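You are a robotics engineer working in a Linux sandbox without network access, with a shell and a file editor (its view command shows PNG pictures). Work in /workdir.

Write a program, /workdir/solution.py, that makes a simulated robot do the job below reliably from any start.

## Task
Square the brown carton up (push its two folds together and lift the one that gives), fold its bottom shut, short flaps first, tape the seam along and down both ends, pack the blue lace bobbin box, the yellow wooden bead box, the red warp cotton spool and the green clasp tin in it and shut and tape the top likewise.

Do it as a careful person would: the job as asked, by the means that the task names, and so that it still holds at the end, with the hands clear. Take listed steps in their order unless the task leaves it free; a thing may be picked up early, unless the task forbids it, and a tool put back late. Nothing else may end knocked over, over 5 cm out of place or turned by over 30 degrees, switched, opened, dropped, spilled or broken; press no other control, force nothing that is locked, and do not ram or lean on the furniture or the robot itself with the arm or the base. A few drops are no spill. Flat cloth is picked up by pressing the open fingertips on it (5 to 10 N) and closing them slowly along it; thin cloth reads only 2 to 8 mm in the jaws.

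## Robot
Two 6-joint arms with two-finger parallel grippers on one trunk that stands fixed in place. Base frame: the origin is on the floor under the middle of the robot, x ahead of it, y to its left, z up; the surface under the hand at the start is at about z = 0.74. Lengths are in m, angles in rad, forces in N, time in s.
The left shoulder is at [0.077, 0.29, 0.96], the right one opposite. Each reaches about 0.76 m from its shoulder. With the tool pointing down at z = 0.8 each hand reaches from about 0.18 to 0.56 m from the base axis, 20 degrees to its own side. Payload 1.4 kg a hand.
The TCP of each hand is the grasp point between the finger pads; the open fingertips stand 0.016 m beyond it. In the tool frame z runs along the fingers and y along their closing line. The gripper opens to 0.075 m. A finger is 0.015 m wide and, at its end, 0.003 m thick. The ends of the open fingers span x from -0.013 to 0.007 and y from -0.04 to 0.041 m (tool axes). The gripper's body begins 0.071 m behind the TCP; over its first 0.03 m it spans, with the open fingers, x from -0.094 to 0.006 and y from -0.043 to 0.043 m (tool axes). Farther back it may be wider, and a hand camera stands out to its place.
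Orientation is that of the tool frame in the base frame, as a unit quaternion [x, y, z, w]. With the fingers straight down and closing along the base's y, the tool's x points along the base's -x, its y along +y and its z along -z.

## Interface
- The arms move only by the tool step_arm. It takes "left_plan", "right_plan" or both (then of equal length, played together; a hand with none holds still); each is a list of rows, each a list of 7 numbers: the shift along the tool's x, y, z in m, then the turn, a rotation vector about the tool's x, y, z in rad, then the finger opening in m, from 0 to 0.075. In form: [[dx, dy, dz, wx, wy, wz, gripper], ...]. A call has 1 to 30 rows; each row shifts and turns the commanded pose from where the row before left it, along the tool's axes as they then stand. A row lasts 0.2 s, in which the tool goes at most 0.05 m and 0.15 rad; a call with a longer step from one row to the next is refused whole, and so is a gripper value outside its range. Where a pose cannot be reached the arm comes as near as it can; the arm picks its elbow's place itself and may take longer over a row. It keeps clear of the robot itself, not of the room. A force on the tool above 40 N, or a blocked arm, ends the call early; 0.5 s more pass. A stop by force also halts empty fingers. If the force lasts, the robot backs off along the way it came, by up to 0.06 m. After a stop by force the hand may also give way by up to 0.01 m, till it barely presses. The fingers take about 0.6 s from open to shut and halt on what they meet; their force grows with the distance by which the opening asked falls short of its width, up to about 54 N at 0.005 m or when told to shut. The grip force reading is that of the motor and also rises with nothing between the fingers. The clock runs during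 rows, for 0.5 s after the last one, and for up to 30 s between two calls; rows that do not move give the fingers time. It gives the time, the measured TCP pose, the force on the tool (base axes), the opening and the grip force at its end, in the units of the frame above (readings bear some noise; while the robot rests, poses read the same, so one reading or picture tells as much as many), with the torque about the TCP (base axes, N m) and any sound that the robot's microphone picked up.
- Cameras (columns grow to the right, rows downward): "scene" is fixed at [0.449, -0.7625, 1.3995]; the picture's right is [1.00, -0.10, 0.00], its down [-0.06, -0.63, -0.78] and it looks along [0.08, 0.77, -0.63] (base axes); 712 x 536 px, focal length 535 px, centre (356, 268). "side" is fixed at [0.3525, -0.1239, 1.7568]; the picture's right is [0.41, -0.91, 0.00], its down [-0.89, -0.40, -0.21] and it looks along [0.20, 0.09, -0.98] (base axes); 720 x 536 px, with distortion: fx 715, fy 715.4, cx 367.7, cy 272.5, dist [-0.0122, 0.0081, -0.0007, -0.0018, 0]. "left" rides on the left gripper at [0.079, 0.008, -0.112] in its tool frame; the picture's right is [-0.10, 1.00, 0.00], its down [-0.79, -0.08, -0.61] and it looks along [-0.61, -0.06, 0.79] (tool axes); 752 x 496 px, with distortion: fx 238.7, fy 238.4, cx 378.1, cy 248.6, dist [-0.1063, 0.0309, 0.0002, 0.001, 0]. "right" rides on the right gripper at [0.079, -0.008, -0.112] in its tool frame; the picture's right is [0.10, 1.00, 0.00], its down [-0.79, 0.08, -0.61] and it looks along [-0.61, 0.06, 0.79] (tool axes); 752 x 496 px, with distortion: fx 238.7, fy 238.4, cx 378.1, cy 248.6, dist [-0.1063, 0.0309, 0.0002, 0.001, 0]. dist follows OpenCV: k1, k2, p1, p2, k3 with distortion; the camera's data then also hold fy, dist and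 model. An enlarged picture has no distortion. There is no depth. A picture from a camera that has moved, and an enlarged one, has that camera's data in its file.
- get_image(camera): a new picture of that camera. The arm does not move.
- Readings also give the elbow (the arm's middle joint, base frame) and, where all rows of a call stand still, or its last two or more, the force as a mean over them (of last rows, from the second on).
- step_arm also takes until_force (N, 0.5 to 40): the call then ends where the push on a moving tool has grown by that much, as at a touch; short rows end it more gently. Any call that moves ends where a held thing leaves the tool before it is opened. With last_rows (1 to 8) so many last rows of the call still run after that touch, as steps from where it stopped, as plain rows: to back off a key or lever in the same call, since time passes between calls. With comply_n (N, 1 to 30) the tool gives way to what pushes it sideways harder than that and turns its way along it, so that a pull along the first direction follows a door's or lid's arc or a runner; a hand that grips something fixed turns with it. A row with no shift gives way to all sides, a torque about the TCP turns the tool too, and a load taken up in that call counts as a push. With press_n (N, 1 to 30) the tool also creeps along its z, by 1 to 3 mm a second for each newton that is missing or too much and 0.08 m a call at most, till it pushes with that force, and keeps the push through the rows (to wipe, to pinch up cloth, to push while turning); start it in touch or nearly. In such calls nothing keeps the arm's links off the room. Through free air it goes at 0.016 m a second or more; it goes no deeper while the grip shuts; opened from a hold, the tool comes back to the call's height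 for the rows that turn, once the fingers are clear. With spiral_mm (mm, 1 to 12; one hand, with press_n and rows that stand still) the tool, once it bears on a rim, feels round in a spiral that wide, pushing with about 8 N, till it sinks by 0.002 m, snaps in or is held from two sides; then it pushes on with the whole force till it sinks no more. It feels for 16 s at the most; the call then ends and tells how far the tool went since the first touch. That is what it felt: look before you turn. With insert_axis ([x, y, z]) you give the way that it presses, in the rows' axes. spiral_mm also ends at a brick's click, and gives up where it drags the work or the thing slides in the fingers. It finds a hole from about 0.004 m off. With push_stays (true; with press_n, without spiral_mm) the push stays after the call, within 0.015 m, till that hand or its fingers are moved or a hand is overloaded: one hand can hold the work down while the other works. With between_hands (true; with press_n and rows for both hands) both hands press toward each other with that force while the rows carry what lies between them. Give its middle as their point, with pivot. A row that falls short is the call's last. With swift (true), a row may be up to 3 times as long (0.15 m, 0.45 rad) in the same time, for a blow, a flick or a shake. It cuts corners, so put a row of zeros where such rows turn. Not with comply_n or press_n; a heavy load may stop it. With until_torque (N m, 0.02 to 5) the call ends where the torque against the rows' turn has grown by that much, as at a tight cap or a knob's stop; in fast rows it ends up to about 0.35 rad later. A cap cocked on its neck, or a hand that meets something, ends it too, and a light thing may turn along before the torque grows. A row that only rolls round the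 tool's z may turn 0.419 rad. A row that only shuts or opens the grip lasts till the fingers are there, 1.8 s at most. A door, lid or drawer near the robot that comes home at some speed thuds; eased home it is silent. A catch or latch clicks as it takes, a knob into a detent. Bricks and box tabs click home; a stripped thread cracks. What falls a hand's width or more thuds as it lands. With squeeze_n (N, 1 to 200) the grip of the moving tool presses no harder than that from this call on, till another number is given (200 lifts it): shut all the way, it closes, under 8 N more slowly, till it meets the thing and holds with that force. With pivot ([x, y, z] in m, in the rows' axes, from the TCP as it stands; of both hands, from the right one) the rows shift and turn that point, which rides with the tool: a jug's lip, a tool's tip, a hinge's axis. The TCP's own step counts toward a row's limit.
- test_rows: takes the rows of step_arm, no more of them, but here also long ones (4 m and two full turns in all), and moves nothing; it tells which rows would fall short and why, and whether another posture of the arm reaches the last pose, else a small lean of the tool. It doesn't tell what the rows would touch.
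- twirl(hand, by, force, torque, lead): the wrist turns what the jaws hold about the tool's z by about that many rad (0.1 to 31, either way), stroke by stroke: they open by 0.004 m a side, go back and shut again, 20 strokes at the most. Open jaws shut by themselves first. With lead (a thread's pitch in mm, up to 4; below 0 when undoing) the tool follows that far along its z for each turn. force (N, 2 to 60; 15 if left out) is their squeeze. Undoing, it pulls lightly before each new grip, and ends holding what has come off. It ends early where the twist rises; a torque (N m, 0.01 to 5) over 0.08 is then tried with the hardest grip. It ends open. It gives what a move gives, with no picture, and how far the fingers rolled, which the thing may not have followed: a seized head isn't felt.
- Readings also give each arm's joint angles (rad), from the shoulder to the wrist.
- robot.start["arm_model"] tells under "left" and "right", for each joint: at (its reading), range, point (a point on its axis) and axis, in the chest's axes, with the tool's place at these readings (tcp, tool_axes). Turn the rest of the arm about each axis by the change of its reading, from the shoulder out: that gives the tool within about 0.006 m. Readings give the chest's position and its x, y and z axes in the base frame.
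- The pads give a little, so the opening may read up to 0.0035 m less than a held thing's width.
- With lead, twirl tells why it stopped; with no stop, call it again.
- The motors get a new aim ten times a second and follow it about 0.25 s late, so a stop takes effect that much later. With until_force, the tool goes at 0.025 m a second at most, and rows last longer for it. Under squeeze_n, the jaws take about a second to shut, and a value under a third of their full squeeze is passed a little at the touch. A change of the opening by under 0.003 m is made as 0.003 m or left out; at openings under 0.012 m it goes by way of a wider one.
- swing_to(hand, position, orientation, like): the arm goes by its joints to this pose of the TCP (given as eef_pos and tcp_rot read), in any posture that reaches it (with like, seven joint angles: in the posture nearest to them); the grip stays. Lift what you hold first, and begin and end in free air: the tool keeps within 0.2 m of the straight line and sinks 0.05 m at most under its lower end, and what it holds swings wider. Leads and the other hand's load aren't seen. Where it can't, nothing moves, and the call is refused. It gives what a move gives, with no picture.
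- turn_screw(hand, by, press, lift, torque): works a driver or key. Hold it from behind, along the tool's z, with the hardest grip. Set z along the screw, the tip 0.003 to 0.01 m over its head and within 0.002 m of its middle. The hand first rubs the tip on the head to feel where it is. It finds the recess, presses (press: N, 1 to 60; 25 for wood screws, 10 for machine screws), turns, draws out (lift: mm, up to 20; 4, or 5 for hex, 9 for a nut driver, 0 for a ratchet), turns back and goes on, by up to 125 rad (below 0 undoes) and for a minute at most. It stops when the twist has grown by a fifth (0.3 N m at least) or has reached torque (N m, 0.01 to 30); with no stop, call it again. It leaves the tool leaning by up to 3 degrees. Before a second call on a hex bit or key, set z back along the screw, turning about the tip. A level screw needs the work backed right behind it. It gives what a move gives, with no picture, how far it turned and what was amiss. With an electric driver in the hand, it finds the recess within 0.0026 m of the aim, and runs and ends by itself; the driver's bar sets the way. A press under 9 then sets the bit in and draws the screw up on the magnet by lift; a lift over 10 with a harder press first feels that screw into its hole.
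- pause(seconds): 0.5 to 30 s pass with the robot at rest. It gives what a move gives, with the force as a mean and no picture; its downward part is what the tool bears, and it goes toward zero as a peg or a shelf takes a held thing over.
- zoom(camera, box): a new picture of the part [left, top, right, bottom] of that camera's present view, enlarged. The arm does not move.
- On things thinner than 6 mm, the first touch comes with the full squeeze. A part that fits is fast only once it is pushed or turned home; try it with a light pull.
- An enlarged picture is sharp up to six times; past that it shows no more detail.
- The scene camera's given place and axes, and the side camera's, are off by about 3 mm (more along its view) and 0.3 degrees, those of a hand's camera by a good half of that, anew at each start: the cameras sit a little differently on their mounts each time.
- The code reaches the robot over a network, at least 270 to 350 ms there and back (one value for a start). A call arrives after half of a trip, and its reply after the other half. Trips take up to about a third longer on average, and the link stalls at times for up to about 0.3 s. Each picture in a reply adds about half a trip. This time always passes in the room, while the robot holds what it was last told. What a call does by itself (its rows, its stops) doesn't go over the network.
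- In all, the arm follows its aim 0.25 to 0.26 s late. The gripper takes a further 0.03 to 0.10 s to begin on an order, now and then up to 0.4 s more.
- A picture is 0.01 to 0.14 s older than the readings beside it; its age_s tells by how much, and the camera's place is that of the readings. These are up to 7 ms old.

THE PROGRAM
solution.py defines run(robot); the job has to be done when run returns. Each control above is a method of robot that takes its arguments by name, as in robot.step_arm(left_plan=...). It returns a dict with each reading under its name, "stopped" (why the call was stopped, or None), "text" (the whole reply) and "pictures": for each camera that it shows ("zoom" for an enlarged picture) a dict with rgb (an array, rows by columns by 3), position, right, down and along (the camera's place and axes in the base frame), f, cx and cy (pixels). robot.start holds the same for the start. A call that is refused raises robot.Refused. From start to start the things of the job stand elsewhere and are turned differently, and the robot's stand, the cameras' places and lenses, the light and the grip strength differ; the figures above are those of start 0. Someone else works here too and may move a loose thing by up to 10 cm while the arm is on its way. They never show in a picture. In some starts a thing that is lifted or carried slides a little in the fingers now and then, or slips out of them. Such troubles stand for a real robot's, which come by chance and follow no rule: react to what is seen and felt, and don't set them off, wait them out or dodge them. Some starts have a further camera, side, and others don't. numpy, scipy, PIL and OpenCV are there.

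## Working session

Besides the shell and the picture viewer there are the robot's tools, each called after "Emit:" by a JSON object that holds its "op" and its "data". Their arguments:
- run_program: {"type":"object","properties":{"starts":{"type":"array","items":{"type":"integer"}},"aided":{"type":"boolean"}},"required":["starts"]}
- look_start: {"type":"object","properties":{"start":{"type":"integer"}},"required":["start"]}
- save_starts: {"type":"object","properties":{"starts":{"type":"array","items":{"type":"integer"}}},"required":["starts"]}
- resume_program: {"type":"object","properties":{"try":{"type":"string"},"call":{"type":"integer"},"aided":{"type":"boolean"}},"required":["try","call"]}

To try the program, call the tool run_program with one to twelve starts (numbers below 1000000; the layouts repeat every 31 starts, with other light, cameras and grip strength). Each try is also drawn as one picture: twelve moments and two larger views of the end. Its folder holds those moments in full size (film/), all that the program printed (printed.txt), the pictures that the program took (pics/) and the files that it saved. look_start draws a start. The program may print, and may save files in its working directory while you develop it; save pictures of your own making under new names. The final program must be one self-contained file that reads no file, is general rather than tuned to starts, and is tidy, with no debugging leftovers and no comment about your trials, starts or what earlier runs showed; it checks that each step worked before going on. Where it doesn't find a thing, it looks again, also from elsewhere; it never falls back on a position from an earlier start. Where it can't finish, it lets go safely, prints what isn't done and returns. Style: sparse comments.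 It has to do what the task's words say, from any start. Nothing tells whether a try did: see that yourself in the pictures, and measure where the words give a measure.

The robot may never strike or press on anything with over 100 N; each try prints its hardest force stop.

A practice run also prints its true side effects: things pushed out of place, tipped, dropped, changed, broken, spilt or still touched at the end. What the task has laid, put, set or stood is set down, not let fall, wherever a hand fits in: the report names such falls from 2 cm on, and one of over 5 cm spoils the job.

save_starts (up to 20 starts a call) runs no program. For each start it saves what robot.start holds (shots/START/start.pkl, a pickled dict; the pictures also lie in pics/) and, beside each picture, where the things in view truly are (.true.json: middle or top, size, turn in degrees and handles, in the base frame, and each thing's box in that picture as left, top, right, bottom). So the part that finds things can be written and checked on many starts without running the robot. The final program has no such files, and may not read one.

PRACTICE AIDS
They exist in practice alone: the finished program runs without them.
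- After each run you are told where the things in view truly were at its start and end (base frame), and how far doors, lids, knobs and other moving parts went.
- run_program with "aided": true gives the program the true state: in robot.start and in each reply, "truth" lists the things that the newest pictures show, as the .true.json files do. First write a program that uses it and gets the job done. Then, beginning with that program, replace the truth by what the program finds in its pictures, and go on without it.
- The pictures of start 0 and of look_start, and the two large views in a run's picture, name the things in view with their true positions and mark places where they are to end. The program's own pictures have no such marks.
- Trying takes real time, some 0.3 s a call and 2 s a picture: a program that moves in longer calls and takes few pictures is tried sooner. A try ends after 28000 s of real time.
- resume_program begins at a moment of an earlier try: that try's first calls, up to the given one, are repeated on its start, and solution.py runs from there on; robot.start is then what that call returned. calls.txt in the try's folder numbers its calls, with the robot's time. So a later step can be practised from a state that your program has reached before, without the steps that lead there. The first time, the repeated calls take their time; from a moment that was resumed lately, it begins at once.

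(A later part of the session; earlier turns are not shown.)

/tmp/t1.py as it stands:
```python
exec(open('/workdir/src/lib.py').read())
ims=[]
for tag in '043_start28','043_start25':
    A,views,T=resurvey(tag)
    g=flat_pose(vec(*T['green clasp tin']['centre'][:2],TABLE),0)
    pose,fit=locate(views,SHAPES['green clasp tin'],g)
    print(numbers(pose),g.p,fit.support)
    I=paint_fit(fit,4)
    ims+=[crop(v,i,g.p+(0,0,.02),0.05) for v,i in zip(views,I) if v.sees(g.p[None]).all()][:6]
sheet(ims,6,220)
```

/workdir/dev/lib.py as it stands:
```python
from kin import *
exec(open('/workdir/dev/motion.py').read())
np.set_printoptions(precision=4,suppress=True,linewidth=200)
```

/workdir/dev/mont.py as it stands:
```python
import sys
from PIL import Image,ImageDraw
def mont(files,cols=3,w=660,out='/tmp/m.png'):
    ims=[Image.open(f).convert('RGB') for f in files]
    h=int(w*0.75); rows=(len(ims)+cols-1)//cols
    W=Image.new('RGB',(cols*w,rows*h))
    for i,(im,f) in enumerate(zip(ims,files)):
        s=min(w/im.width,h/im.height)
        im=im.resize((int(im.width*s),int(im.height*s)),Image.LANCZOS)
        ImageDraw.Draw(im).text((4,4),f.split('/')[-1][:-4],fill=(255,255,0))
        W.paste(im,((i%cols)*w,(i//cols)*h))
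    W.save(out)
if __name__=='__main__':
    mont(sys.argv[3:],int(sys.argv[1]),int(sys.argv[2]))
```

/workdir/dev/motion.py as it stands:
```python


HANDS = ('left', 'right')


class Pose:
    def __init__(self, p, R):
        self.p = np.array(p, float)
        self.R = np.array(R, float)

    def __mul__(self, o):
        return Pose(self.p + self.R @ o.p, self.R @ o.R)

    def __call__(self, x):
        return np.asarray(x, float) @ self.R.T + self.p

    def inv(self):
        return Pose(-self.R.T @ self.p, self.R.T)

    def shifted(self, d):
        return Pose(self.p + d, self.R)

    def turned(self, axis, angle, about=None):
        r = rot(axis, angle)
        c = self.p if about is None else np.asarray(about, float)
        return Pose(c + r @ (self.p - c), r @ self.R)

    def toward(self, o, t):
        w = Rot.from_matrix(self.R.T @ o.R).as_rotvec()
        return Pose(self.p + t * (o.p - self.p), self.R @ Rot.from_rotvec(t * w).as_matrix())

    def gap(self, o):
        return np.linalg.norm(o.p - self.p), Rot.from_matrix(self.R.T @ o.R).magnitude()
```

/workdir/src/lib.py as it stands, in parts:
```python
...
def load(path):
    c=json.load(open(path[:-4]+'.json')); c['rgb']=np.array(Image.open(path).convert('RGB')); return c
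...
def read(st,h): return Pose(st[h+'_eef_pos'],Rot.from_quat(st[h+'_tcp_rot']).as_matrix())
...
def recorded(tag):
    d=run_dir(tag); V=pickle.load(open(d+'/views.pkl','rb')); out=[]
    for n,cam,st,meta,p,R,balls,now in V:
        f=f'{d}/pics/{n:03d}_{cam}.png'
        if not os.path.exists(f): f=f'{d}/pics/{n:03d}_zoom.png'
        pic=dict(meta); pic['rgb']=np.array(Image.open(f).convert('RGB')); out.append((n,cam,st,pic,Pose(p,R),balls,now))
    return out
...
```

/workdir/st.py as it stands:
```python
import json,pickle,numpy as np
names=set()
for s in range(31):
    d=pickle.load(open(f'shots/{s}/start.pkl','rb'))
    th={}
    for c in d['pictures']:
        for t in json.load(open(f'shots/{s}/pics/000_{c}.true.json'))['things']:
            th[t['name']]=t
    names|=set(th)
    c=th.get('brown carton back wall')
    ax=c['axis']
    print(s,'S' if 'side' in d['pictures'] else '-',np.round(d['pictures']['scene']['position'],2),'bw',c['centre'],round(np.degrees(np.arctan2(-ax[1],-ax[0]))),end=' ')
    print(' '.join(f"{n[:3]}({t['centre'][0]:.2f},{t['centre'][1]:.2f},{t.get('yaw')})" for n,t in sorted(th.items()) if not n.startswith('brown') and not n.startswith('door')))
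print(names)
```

View /tmp/m.png

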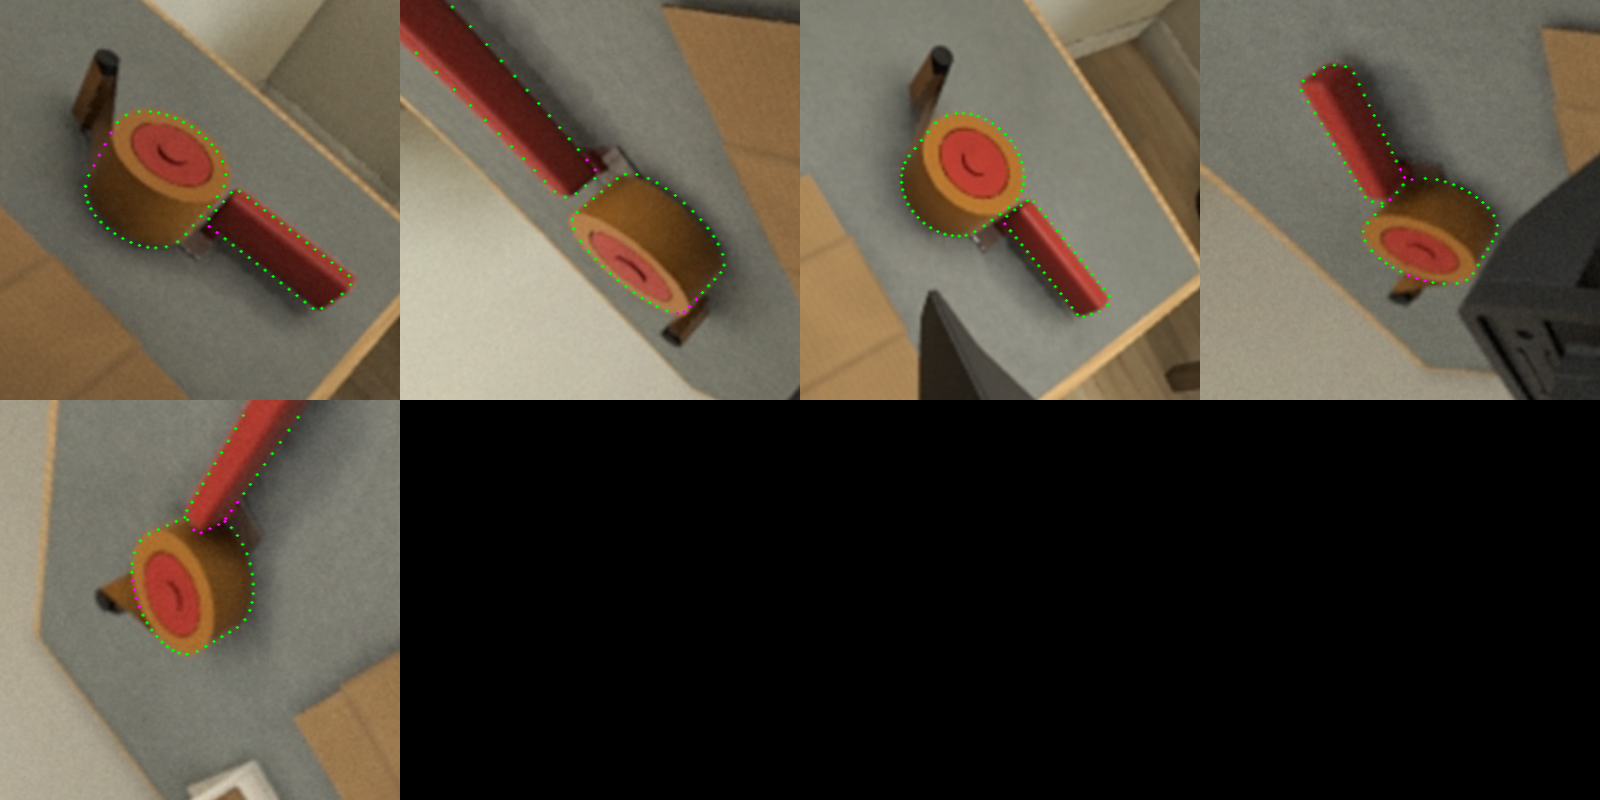

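```bash
cd /workdir/src; head -12 ../runs/043_start25/calls.txt | cut -c1-150; python3 - <<'E'
s=open('lib.py').read()
s=s.replace("""    for n,cam,st,meta,p,R,balls,now in V:
        f=f'{d}/pics/{n:03d}_{cam}.png'
        if not os.path.exists(f): f=f'{d}/pics/{n:03d}_zoom.png'
""","""    files=sorted(glob.glob(d+'/pics/*.png'),key=lambda f:int(os.path.basename(f).split('_')[0]))
    metas={f:json.load(open(f[:-4]+'.json')) for f in files}
    for n,cam,st,meta,p,R,balls,now in V:
        f=next(f for f in files if (n==0)==('/000_' in f) and np.allclose(metas[f]['position'],meta['position'],atol=2e-4) and abs(metas[f]['f']-meta['f'])<0.2); files.remove(f)
""")
open('lib.py','w').write(s)
E
python3 /tmp/t1.py; cd ..; python3 st.py | cut -c1-170
```

```text
1 3.0 s step_arm
2 3.3 s get_image
3 3.9 s get_image
4 6.4 s step_arm
5 6.8 s get_image
6 7.3 s get_image
7 11.8 s step_arm
8 12.2 s get_image
9 12.8 s get_image
10 17.4 s step_arm
11 17.8 s get_image
12 18.4 s get_image
[ 0.3735  0.3003 -0.005 ] [0.378 0.304 0.74 ] 0.360058542535321
[0.5774 0.2306 0.0289] [0.563 0.233 0.74 ] 0.3119462216545643
0 S [ 0.45 -0.76  1.4 ] bw [0.583, -0.255, 0.75] 30 blu(0.44,0.22,-117.0) gre(0.68,-0.05,-70.0) red(0.57,0.26,95.0) yel(0.54,0.14,-2.0)
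1 S [ 0.34 -0.68  1.57] bw [0.416, -0.253, 0.75] -10 blu(0.45,0.21,10.0) gre(0.53,0.12,14.0) red(0.37,0.14,-70.0) yel(0.62,0.05,-94.0)
2 S [ 0.21 -0.6   1.51] bw [0.333, -0.136, 0.75] -37 blu(0.32,0.30,145.0) gre(0.48,0.27,-60.0) red(0.42,0.18,88.0) yel(0.55,0.17,-116.0)
3 S [ 0.23 -1.    1.58] bw [0.523, -0.194, 0.75] 15 blu(0.41,0.13,-137.0) gre(0.50,0.24,-32.0) red(0.56,0.11,-31.0) yel(0.70,0.04,40.0)
4 S [ 0.37 -0.76  1.41] bw [0.494, -0.27, 0.75] -11 blu(0.64,0.07,88.0) gre(0.55,0.24,-101.0) red(0.44,0.15,-101.0) yel(0.66,0.19,109.0)
5 S [-0.13 -1.3   1.75] bw [0.413, -0.235, 0.75] -17 blu(0.41,0.17,71.0) gre(0.54,0.20,111.0) red(0.55,0.10,39.0) yel(0.64,-0.00,157.0)
6 S [ 0.16 -0.7   1.36] bw [0.445, -0.19, 0.75] 0 blu(0.37,0.21,80.0) gre(0.47,0.11,-9.0) red(0.58,0.09,24.0) yel(0.63,0.24,33.0)
7 S [ 0.15 -0.85  1.88] bw [0.495, -0.29, 0.75] 0 blu(0.33,0.07,-85.0) gre(0.46,0.21,23.0) red(0.53,-0.00,175.0) yel(0.61,0.13,71.0)
8 S [ 0.27 -0.69  1.32] bw [0.428, -0.165, 0.75] -27 blu(0.48,0.26,-93.0) gre(0.42,0.13,24.0) red(0.68,0.24,-90.0) yel(0.57,0.17,-28.0)
9 S [ 0.18 -1.04  1.59] bw [0.507, -0.204, 0.75] 40 blu(0.32,0.10,-13.0) gre(0.61,0.03,39.0) red(0.46,0.13,-90.0) yel(0.35,0.19,14.0)
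10 S [ 0.3  -0.8   1.43] bw [0.445, -0.264, 0.75] 15 blu(0.42,0.16,-23.0) gre(0.66,0.02,-102.0) red(0.62,0.12,-64.0) yel(0.48,0.04,31.0)
11 S [ 0.   -0.65  1.34] bw [0.413, -0.191, 0.75] 28 blu(0.34,0.13,88.0) gre(0.43,0.09,-116.0) red(0.41,0.25,-138.0) yel(0.51,0.15,-101.0)
12 S [ 0.33 -0.61  1.54] bw [0.431, -0.273, 0.75] -14 blu(0.64,0.04,-128.0) gre(0.49,0.28,159.0) red(0.63,0.24,159.0) yel(0.52,0.07,40.0)
13 S [ 0.1  -0.54  1.42] bw [0.47, -0.155, 0.75] -6 blu(0.74,0.23,-136.0) gre(0.57,0.17,-127.0) red(0.36,0.24,152.0) yel(0.55,0.38,141.0)
14 S [0.76 0.42 1.54] bw [0.517, -0.217, 0.75] -1 blu(0.43,0.11,13.0) gre(0.42,0.20,7.0) red(0.61,-0.44,-1.0) red(0.70,0.19,-1.0) yel(0.54,0.11,-75.0)
15 S [ 0.21 -0.65  1.55] bw [0.426, -0.208, 0.75] -18 blu(0.31,0.17,81.0) gre(0.52,0.21,-103.0) red(0.42,0.13,-64.0) yel(0.59,0.20,-84.0)
16 S [ 0.34 -0.72  1.34] bw [0.504, -0.245, 0.75] -4 blu(0.46,0.17,-130.0) gre(0.60,0.07,-155.0) red(0.62,0.30,109.0) yel(0.60,0.17,-123.0)
17 S [-0.23 -0.95  1.51] bw [0.446, -0.283, 0.75] 25 blu(0.38,0.10,76.0) gre(0.55,0.14,13.0) red(0.47,-0.50,16.0) red(0.62,-0.10,-52.0) yel(0.48,0.03,-54.0)
18 S [ 0.23 -0.72  1.52] bw [0.419, -0.257, 0.75] -59 blu(0.36,0.07,94.0) gre(0.41,0.19,-77.0) red(0.54,0.13,-39.0) yel(0.58,0.02,20.0)
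19 S [-0.06 -0.81  1.4 ] bw [0.249, -0.291, 0.75] -63 blu(0.62,0.06,108.0) gre(0.48,0.02,-154.0) red(0.34,-0.00,-71.0) yel(0.57,-0.07,-60.0)
20 S [ 0.18 -0.58  1.53] bw [0.526, -0.186, 0.75] 38 blu(0.39,0.22,-151.0) gre(0.45,0.12,43.0) red(0.60,0.13,-28.0) yel(0.58,0.24,-93.0)
21 S [ 0.19 -0.65  1.4 ] bw [0.495, -0.14, 0.75] 0 blu(0.37,0.20,99.0) gre(0.68,0.20,8.0) red(0.51,0.15,149.0) yel(0.52,0.28,-80.0)
22 S [ 0.23 -0.76  1.82] bw [0.409, -0.224, 0.75] 9 blu(0.36,0.19,101.0) gre(0.60,0.30,81.0) red(0.50,0.13,-48.0) yel(0.38,0.34,86.0)
23 S [ 0.09 -0.59  1.33] bw [0.399, -0.143, 0.75] 2 blu(0.33,0.26,-83.0) gre(0.65,0.12,12.0) red(0.50,0.29,161.0) yel(0.46,0.37,-13.0)
24 S [ 0.71 -0.44  1.62] bw [0.395, -0.24, 0.75] 0 blu(0.35,0.22,-176.0) gre(0.49,0.20,-168.0) red(0.41,-0.49,10.0) red(0.26,0.11,-59.0) yel(0.60,0.14,-154.0)
25 S [ 0.62 -0.58  1.48] bw [0.431, -0.199, 0.75] 11 blu(0.41,0.27,134.0) gre(0.56,0.23,-91.0) red(0.39,0.16,-52.0) yel(0.58,0.13,-104.0)
26 S [ 0.63 -0.55  1.54] bw [0.534, -0.125, 0.75] 68 blu(0.34,0.32,39.0) gre(0.60,0.25,48.0) red(0.46,0.13,41.0) yel(0.51,0.25,67.0)
27 S [ 0.79 -0.66  1.37] bw [0.462, -0.084, 0.75] -3 blu(0.44,0.24,-130.0) gre(0.72,0.13,-51.0) red(0.54,0.26,105.0) yel(0.66,0.26,-20.0)
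28 S [ 0.71 -0.39  1.6 ] bw [0.515, -0.184, 0.75] 10 blu(0.38,0.17,-75.0) gre(0.38,0.30,79.0) red(0.51,-0.42,-11.0) red(0.46,0.12,93.0) yel(0.61,0.33,-130.0)
29 S [ 0.66 -0.52  1.63] bw [0.573, -0.007, 0.75] 105 blu(0.34,0.20,-113.0) gre(0.42,0.35,96.0) red(0.54,-0.38,11.0) red(0.56,0.25,-72.0) yel(0.45,0.24,31.0)
30 S [ 0.14 -0.68  1.43] bw [0.302, -0.115, 0.75] -3 blu(0.36,0.20,11.0) gre(0.43,0.31,-46.0) red(0.54,0.26,150.0) yel(0.49,0.11,-91.0)
{'brown carton front top flap', 'brown carton left bottom flap', 'brown carton inside', 'brown carton left top flap', 'yellow wooden bead box', 'red tape gun', 'brown car
```

View /tmp/m.png

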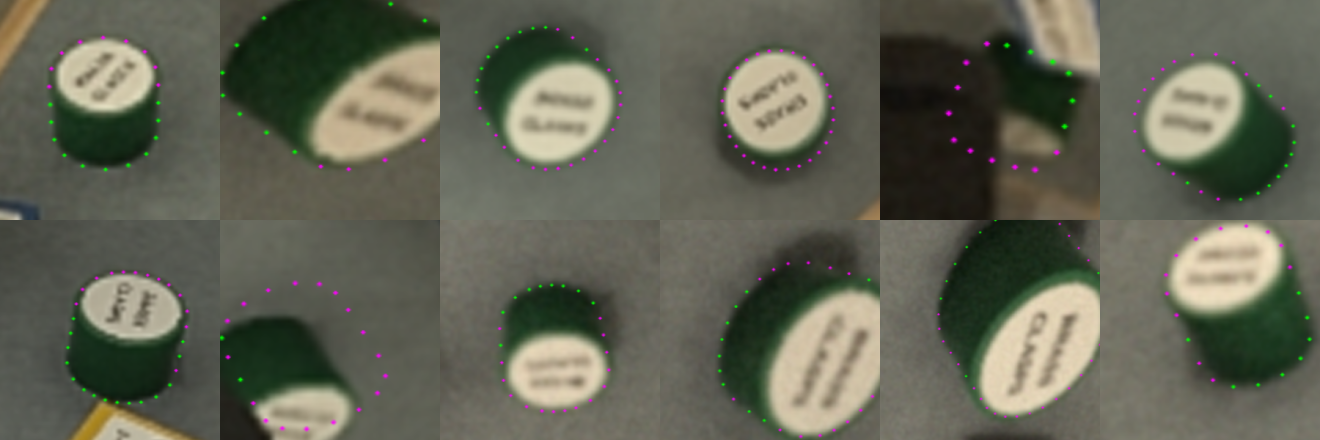

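```bash
cd /workdir; python3 dev/mont.py 3 530 runs/043_start19/pics/000_scene.png runs/043_start19/pics/000_side.png runs/043_start19/pics/003_right.png runs/043_start19/pics/0{06,15,20}_right.png
```

```text
Traceback (most recent call last):
  File "/workdir/dev/mont.py", line 14, in <module>
    mont(sys.argv[3:],int(sys.argv[1]),int(sys.argv[2]))
    ~~~~^^^^^^^^^^^^^^^^^^^^^^^^^^^^^^^^^^^^^^^^^^^^^^^^
  File "/workdir/dev/mont.py", line 4, in mont
    ims=[Image.open(f).convert('RGB') for f in files]
         ~~~~~~~~~~^^^
FileNotFoundError: [Errno 2] No such file or directory: 'runs/043_start19/pics/006_right.png'
```

View /tmp/m.png

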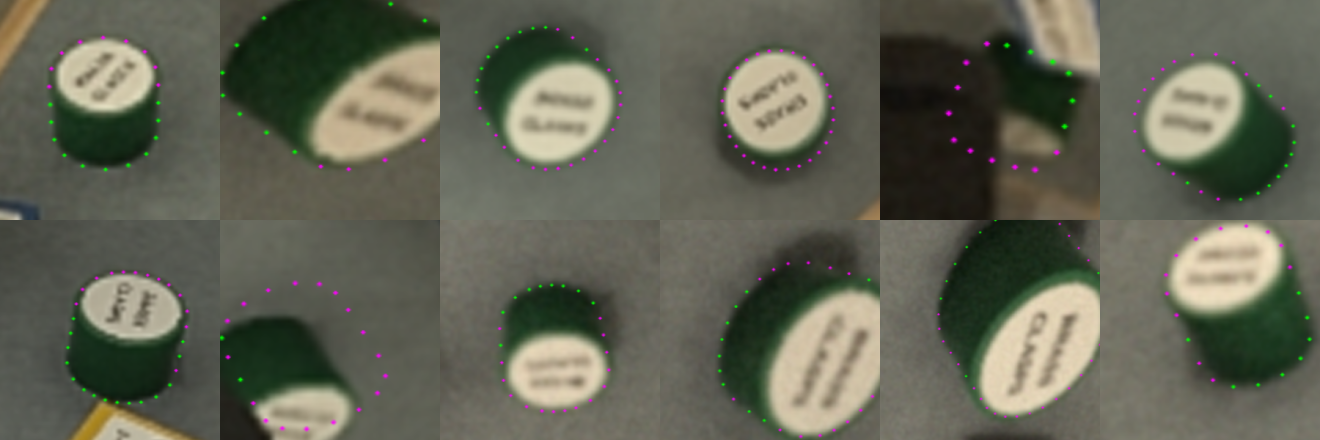

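```bash
cd /workdir; rm /tmp/m.png; python3 dev/mont.py 3 530 runs/043_start19/pics/000_scene.png runs/043_start19/pics/000_side.png $(ls runs/043_start19/pics/*_right.png | sed -n '2p;3p;6p;7p')
```

```text
(no output)
```

View /tmp/m.png

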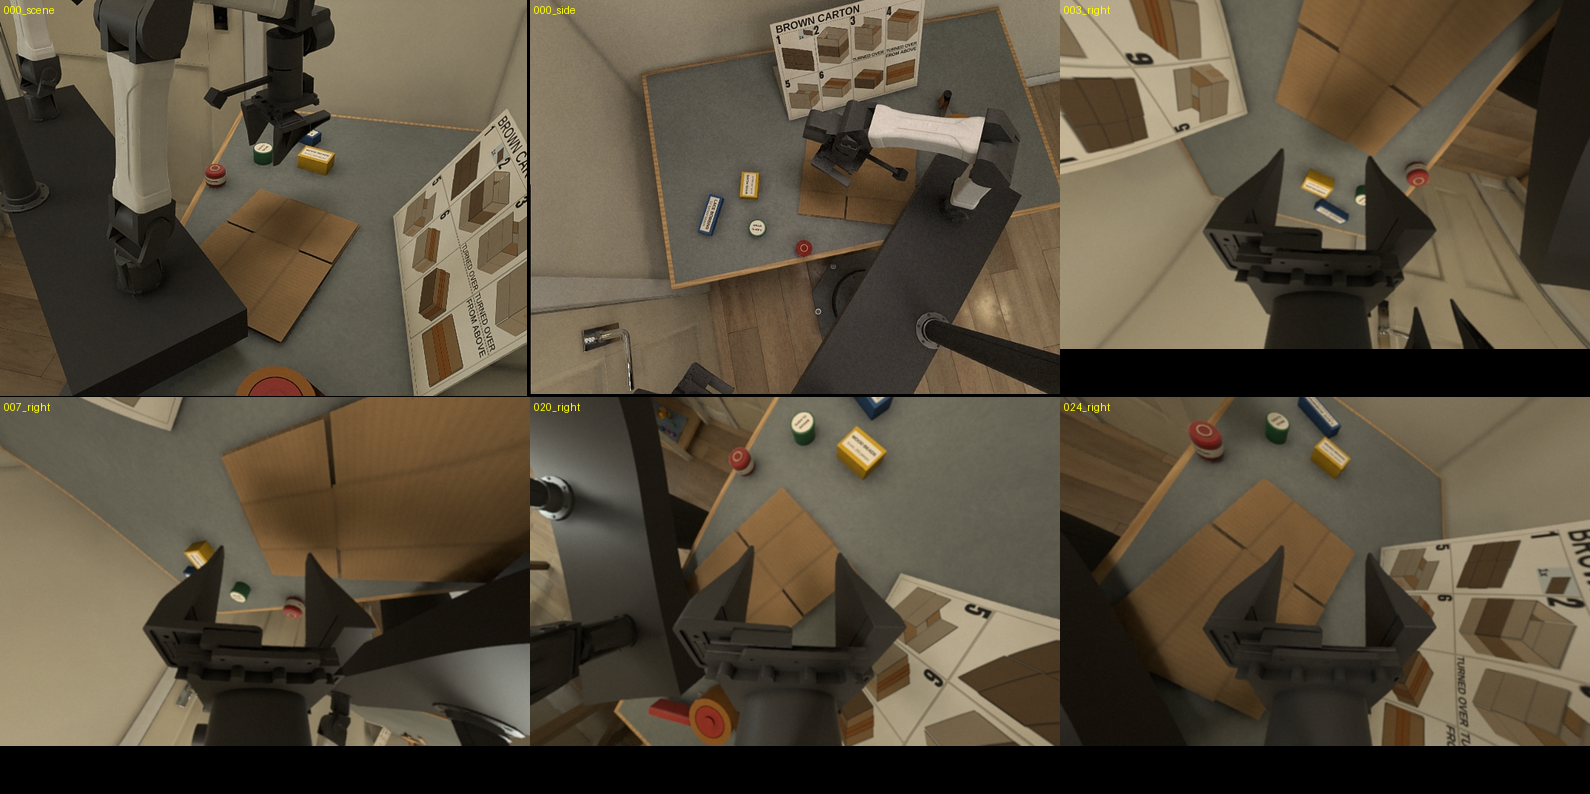

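```bash
cd /workdir/src; cat x_sq.py x_short.py x_long.py; echo ------031; sed -n '/^def run/,$p' ../runs/031_start24/solution.py | cut -c1-220 | grep -v '^CK'; echo ------041;  sed -n '/^def run/,$p' ../runs/041_start24/solution.py | cut -c1-220 | grep -v '^CK'
```

```text
def flat_truth(A):
    t = A.robot.truth['brown carton back wall']
    v = -unit(vec(*t['axis'][:2], 0)); u = np.cross(v, UP)
    return flat_pose(vec(*t['centre'][:2], TABLE) - 0.07 * u, bearing(v))


def drag(A, F, G):
    spots = {'left': vec(-0.02, 0.1, 0.009), 'right': vec(-0.02, -0.1, 0.010)}
    def pose(h, P, dz=0, over=0):
        out = unit((P(spots[h]) - shoulder(h)) * (1, 1, 0))
        return tip_pose(P(spots[h]) + dz * UP + over * unit(G(spots[h]) - F(spots[h])), mix(-UP, out, rad(12)), -out)
    A.travel(*[pose(h, F, 0.06) for h in HANDS], grip={'left': 0, 'right': 0})
    A.move(*[pose(h, F, 0.002) for h in HANDS])
    A.move(*[[pose(h, F)] * 5 + [pose(h, F.toward(G, k / 4)) for k in range(1, 5)] + [pose(h, G, 0, 0.012)] for h in HANDS], step=0.009, press_n=7)
    A.move(*[pose(h, G, 0.06) for h in HANDS])
    for h in HANDS:
        A.reset(h)


def square(A, F, dz=None, half=False):
    v = F.R[:, 0]; u = np.cross(v, UP)
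    o = F.p - 0.07 * u
    def blocker(gap, lift=0, tilt=27, push=0):
        P = tip_pose(o - (gap + 0.103) * u + (lift + dz['left']) * UP, mix(-UP, u, rad(tilt)), -v)
        return leaning('left', P, push * (u - 0.3 * UP))
    def lifter(angle, lean, force=(0, 0), depth=0.011, lift=0, gap=0):
        C = o + (0.1 + gap + dz['u']) * u + (0.006 + lift + dz['right']) * UP + 0.14 * mix(u, UP, rad(angle))
        z = mix(-UP, u, rad(lean))
        n = mix(u, UP, rad(lean))
        P = tip_pose(C + depth * z + (0.011 + 0.2 * depth + 8 * depth ** 2) * n, z, u)
        return leaning('right', P, -force[0] * u - force[1] * UP, C)
    if dz is None:
        dz = {'left': 0, 'right': 0, 'u': 0}
        A.travel(blocker(0.012, 0.06), lifter(2, 0, lift=0.06, gap=0.012), grip={'right': 0.045})
        dz.update(A.feel(left=blocker(0.012), right=lifter(2, 0, gap=0.012)))
        A.move(blocker(0.012, -0.003), lifter(2, 0, gap=0.012, lift=0.004))
        A.move(right=lifter(2, 0, gap=-0.038, lift=0.004), step=0.008, rest=1)
        dz['u'] = (A.read('right').p - lifter(2, 0).p) @ u
        log('dz', dz)
        show(A, at=F.p, size=0.3)
        mark(A, 'touch', F=F, dz=dz)
    if not half:
        plan = [(2, 8), (2, 16), (3, 23), (8, 23)]
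        A.move([blocker(0.012, -0.003, push=0.6 * f) for a, f in plan], [lifter(a, 0, (f, 0), lift=0.003) for a, f in plan], step=0.015)
        plan = [(16, 19), (26, 14), (36, 10), (45, 7)]
        A.move([blocker(0.012, -0.003, push=0.5 * f) for a, f in plan], [lifter(a, -5, (f, 0)) for a, f in plan], step=0.012)
        mark(A, 'half', F=F, dz=dz)
    plan = [(55, -3, 6, 1), (65, 2, 5.5, 3), (75, 8, 5, 6), (85, 12, 4.5, 8)]
    A.move(blocker(0.012, -0.002, 45), [lifter(a, l, (f, d)) for a, l, f, d in plan], step=0.015)
    A.move([blocker(0.05, 0.02, 45), blocker(0.13, 0.2, 20)], step=0.04)
    plan = [(95, 15, 3.5, 9), (105, 18, 2.5, 9), (115, 20, 1.5, 9), (125, 20, 1, 8), (134, 20, 1, 9)]
    A.move(right=[lifter(a, l, (f, d)) for a, l, f, d in plan], step=0.012)
    A.robot.pause(seconds=25)
    show(A, at=F.p, size=0.3)
    A.move(right=[lifter(a, 20, (1, d)) for a, d in ((130, 5), (115, 5), (100, 4), (90, 2))] + [lifter(85, 0, lift=0.06, gap=0.02)], step=0.015)
    show(A, at=F.p, size=0.3)


def standing_truth(A, rim):
    t = A.robot.truth
    l, r = [vec(*t[f'brown carton {n} wall']['centre']) for n in HANDS]
    return flat_pose((*(l + r)[:2] / 2, rim), bearing(l - r) - np.pi / 2)


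def carton_box(B):
    return B.shifted(-0.05 * UP), (0.075, 0.105, 0.12)


def short_pose(B, hand, angle, gap=0.003, push=0, arm=0.043, opening=0.065):
    s = -SIDE[hand]
    R = frame((np.tan(rad(30)), -s * np.tan(rad(20)), -1), -heading(rad(-10 * s)))
    F = Pose((0, s * 0.1015, -0.003), rot((1, 0, 0), s * rad(angle)))
    tip = F((0.015, s * gap, arm))
    P = B * Pose(tip + s * R[:, 1] * opening / 2, R).back(TIP)
    return leaning(hand, P, (B * F).R @ (0, -s * push, 0), B(tip))


def fold_short(A, B):
    at = lambda h, *a, **k: short_pose(B, h, *a, **k)
    plan = (0, 0), (10, 2.5), (20, 4.2), (30, 3.8), (45, 3.5), (60, 3.2), (75, 3.2), (90, 3.3), (115, 3.5)
    go(A, [carton_box(B)], left=at('left', 0, 0.03), right=at('right', 0, 0.03, arm=-0.012), grip={'left': 0.065, 'right': 0.065})
    A.move([at('left', a, push=f) for a, f in plan],
           [at('right', 0, push=max(0, f * np.cos(rad(a))), arm=-0.012) for a, f in plan], step=0.01)
    show(A, at=B.p, size=0.25)
    shut = {h: at(h, 157, 0.0015, opening=0.021) for h in HANDS}
    A.move(shut['left'], at('right', 0, 0.02), grip={'left': 0.021}, step=0.02, rest=1)
    show(A, at=B.p, size=0.25)
    A.move([leaning('left', shut['left'], -max(0, f * np.cos(rad(a))) * B.R[:, 1]) for a, f in plan],
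           [at('right', a, push=f) for a, f in plan], step=0.01)
    show(A, at=B.p, size=0.25)
    A.move(right=shut['right'], grip={'right': 0.021}, step=0.02, rest=1)
    A.robot.pause(seconds=4)
    show(A, at=B.p, size=0.25)
    A.move(*[[at(h, a) for a in (115, 90, 70)] + [at(h, 70).back(0.05)] for h in HANDS], grip={'left': 0.065, 'right': 0.065}, step=0.02)
    show(A, at=B.p, size=0.25)


def held(B, tilt, pitch, along=0.03, slant=rad(10)):
    hinge = Pose((0.0715, along, 0), np.eye(3)).turned((0, 1, 0), -tilt, (-0.073, 0, -0.17)).p
    z = rot_y(pitch) @ heading(slant)
    return B * Pose(hinge - 0.058 * (rot_y(pitch) @ (1, 0, 0)), frame(z, (0, -1, 0)))


def set_down(A, B, p=rad(80)):
    A.move(right=held(B, rad(22), p).shifted(0.015 * UP), step=0.025)
    A.move(right=[held(B, rad(t), p) for t in (22, 15, 8, 0)], step=0.012, rest=1)
    A.jaws(right=0.04)
    A.move(right=[eased('right', A.cmd['right'].shifted(d * UP)) for d in (0.03, 0.06)])
    show(A, at=B.p, size=0.3)
def long_pose(B, hand, angle, gap=0.004, push=0, arm=0.053):
    s = -SIDE[hand]
    inward, across, roll = rad({'left': (40, -55, 160), 'right': (40, 20, 75)}[hand])
    F = Pose((s * 0.0715, 0, 0), rot((0, 1, 0), -s * rad(angle)))
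    P = B * tip_pose(F((s * gap, 0.02, arm)), (-s * np.tan(inward), np.tan(across), -1), heading(roll))
    return leaning(hand, P, (B * F).R @ (-s * push, 0, 0))


def fold_long(A, B):
    at = lambda h, *a, **k: long_pose(B, h, *a, **k)
    go(A, [carton_box(B)], left=at('left', 0, 0.03, arm=0), right=at('right', 0, 0.03), grip={'left': 0, 'right': 0})
    for h, o in ('right', 'left'), ('left', 'right'):
        A.move(**{h: at(h, 0, 0.03), o: at(o, 0, 0.03, arm=0)})
        for plan in ((0, 0), (10, 3.5), (20, 6), (30, 5.5)), ((45, 5), (60, 4.5), (75, 4.5), (90, 7)):
            A.move(**{h: [at(h, a, push=f) for a, f in plan], o: [at(o, 0, push=f * np.cos(rad(a)), arm=-0.004) for a, f in plan]}, step=0.01)
        A.robot.pause(seconds=2)
        A.move(**{h: [at(h, a) for a in (90, 65, 40)] + [at(h, 30, 0.03)], o: at(o, 0, 0.03, arm=0)}, step=0.015)
        show(A, at=B.p, size=0.25)


def gun_pose(roller, T, lam):
    u = -mix(UP, T, rad(lam)); n = np.cross(UP, T)
    return Pose(roller, np.column_stack([u, np.cross(n, u), n]))


def gun_grip(back, tilt, flip):
    return Pose((-back, 0.033, -0.007), frame((np.sin(tilt), 0, -np.cos(tilt)), (1 if flip else -1, 0, 0)))


def take_gun(A, B):
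    t = A.robot.truth['red tape gun']
    C = flat_pose(t['centre'], rad(t['yaw']))
    G = C * flat_pose((0.1415, -0.0505, 0), 0)
    P = G * gun_grip(0.22, 0, False)
    go(A, [carton_box(B), (C, (0.155, 0.063, 0.03))], right=P.back(0.08), grip={'right': 0.05})
    A.move(right=P, rest=1)
    A.jaws(right=0)
    turn = rad(58) - C.yaw
    A.move(right=[P.shifted(0.012 * UP)] + [P.turned(UP, turn * k / 4, C.p).shifted(0.012 * UP) for k in range(1, 5)] + [P.turned(UP, turn, C.p)], step=0.02)
    A.jaws(right=0.05)
    G = G.turned(UP, turn, C.p)
    A.move(right=A.cmd['right'].back(0.08))
    g = gun_grip(0.19, rad(25), True)
    P = G * g
    A.travel(right=P.back(0.08))
    A.move(right=P, rest=1)
    A.jaws(right=0)
    A.move(right=P.shifted(0.15 * UP))
    return g


def hold_pose(B, z, y=0.075, force=0):
    P = B * tip_pose((0, y, z), (0, -np.tan(rad(42)), -1), (0, 1, 0))
    return leaning('left', P, -force * UP)


def taper(B, g, y, z, lam, force=(0, 0), x=0):
    roller = B((x, y, z))
    G = gun_pose(roller, B.R[:, 1], lam)
    return leaning('right', leaning('right', G * g, 5.3 * UP, G((-0.11, 0.05, 0))), B.R @ (0, *force), roller)


def keep_pose(B, z, force=0, y=0.04):
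    P = B * tip_pose((0.05, y, z), (-1, -0.9, -1), (0, 1, 0))
    return leaning('left', P, -force * UP)
------031
def run(robot):
    A, S = begin(robot, CK)
    a = flat_pose((0.438, -0.085, TABLE + 0.073), rad(2))
    box = [(a, (0.125, 0.11, 0.075))]
    go(A, box, left=Pose((0.3, 0.3, 0.98), frame((0.4, 0, -1), (-1, 0, 0))))
    def pinch(depth, pitch, side, slant=rad(10)):
        z = heading(slant)
        g = tip_pose((-0.12 + depth, 0.03, 0.0715), z, side * np.cross(UP, z))
        return g.turned((0, 1, 0), rad(pitch), (-0.12, 0, 0.0715))
    for side in (1, -1):
        for p in (20, 30, 40):
            log(side, p, [np.round(np.degrees(joints('right', a * pinch(d, p, side).shifted(s))[0])) for d, s in ((0.03, 0), (0.03, vec(-0.05, 0, 0)))])
    g = a * pinch(0.028, 35, -1)
    go(A, box, right=g.shifted((-0.05, 0, 0.0)), grip={'right': 0.07})
    A.move(right=g.shifted((0.008, 0, 0)), step=0.015)
    show(A, at=a.p, size=0.25)
    A.robot.get_image(camera='right')
    A.move(right=g.shifted((0.012, 0, 0.025)), step=0.008, grip={'right': 0}, rest=3)
    show(A, at=a.p, size=0.25)
    A.robot.get_image(camera='right')
    A.move(right=g.shifted((0.03, 0, 0.1)), step=0.02)
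    show(A, at=a.p, size=0.25)
    A.robot.get_image(camera='right')
    P = g.shifted((0.1, -0.05, 0.14)).turned((0, 1, 0), rad(45))
    A.move(right=[P.toward(A.cmd['right'], 0.5).shifted(0.02 * UP), P], step=0.02)
    show(A, at=a.p, size=0.25)
    A.robot.get_image(camera='right')
    mark(A, 'hang')

------041
def run(robot):
    A, S = begin(robot, CK)
    B = standing_truth(A, 0.91)
    log(B.p, np.degrees(B.yaw))
    fold_short(A, B)
    mark(A, 'short')
    B = standing_truth(A, 0.91)
    fold_long(A, B)
    mark(A, 'long')
    B = standing_truth(A, 0.91)
    go(A, [carton_box(B)], left=hold_pose(B, 0.08), grip={'left': 0.056})
    g = take_gun(A, B)
    A.move(left=hold_pose(B, 0.045), step=0.012)
    A.move(left=[hold_pose(B, 0.035, force=3), hold_pose(B, 0.02, force=7), hold_pose(B, 0.006, force=14)], step=0.008, rest=1)
    show(A, at=B.p, size=0.25)
    B = standing_truth(A, 0.91)
    A.travel(right=[taper(B, g, -0.21, -0.02, 0, x=-0.08), taper(B, g, -0.14, -0.06, 0)])
    mark(A, 'gun', B=B, g=g)
    A.move(right=[taper(B, g, -0.115, -0.06, 0), taper(B, g, -0.115, -0.06, 0, (5, 0))], step=0.008, rest=2)
    A.move(right=taper(B, g, -0.115, -0.01, 0, (5, 2)), step=0.008)
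    A.move(right=[taper(B, g, -0.103 - 0.012 * np.cos(a), 0.003 + 0.012 * np.sin(a), 5, (5, -7 * np.sin(a))) for a in rad([0, 30, 60, 90])] + [taper(B, g, -0.04, 0.015, 10, (3, -8))], step=0.008)
    show(A, at=B.p, size=0.25)
    mark(A, 'top', B=B, g=g)
    A.move(left=[hold_pose(B, 0.006, force=3), hold_pose(B, 0.03, 0.08)], step=0.012)
    A.move(left=keep_pose(B, 0.03), grip={'left': 0})
    A.move(left=[keep_pose(B, 0.005), keep_pose(B, 0.003, 10)], step=0.008, rest=1)
    show(A, at=B.p, size=0.25)
    A.move(right=[taper(B, g, 0.03, 0.015, 30, (3, -8)), taper(B, g, 0.09, 0.015, 50, (3, -8))], step=0.01)
    show(A, at=B.p, size=0.25)
    mark(A, 'edge', B=B, g=g)
    A.move(right=[taper(B, g, 0.103 + 0.012 * np.sin(a), 0.003 + 0.012 * np.cos(a), 56, (2 * np.cos(a) - 5 * np.sin(a), -7 * np.cos(a) - 2 * np.sin(a))) for a in rad([0, 30, 60, 90])], step=0.006)
    show(A, at=B.p, size=0.25)
    A.move(right=taper(B, g, 0.115, -0.06, 56, (-5, -2)), step=0.008)
    show(A, at=B((0, 0.1, -0.02)), size=0.15)
    mark(A, 'down', B=B, g=g)
```

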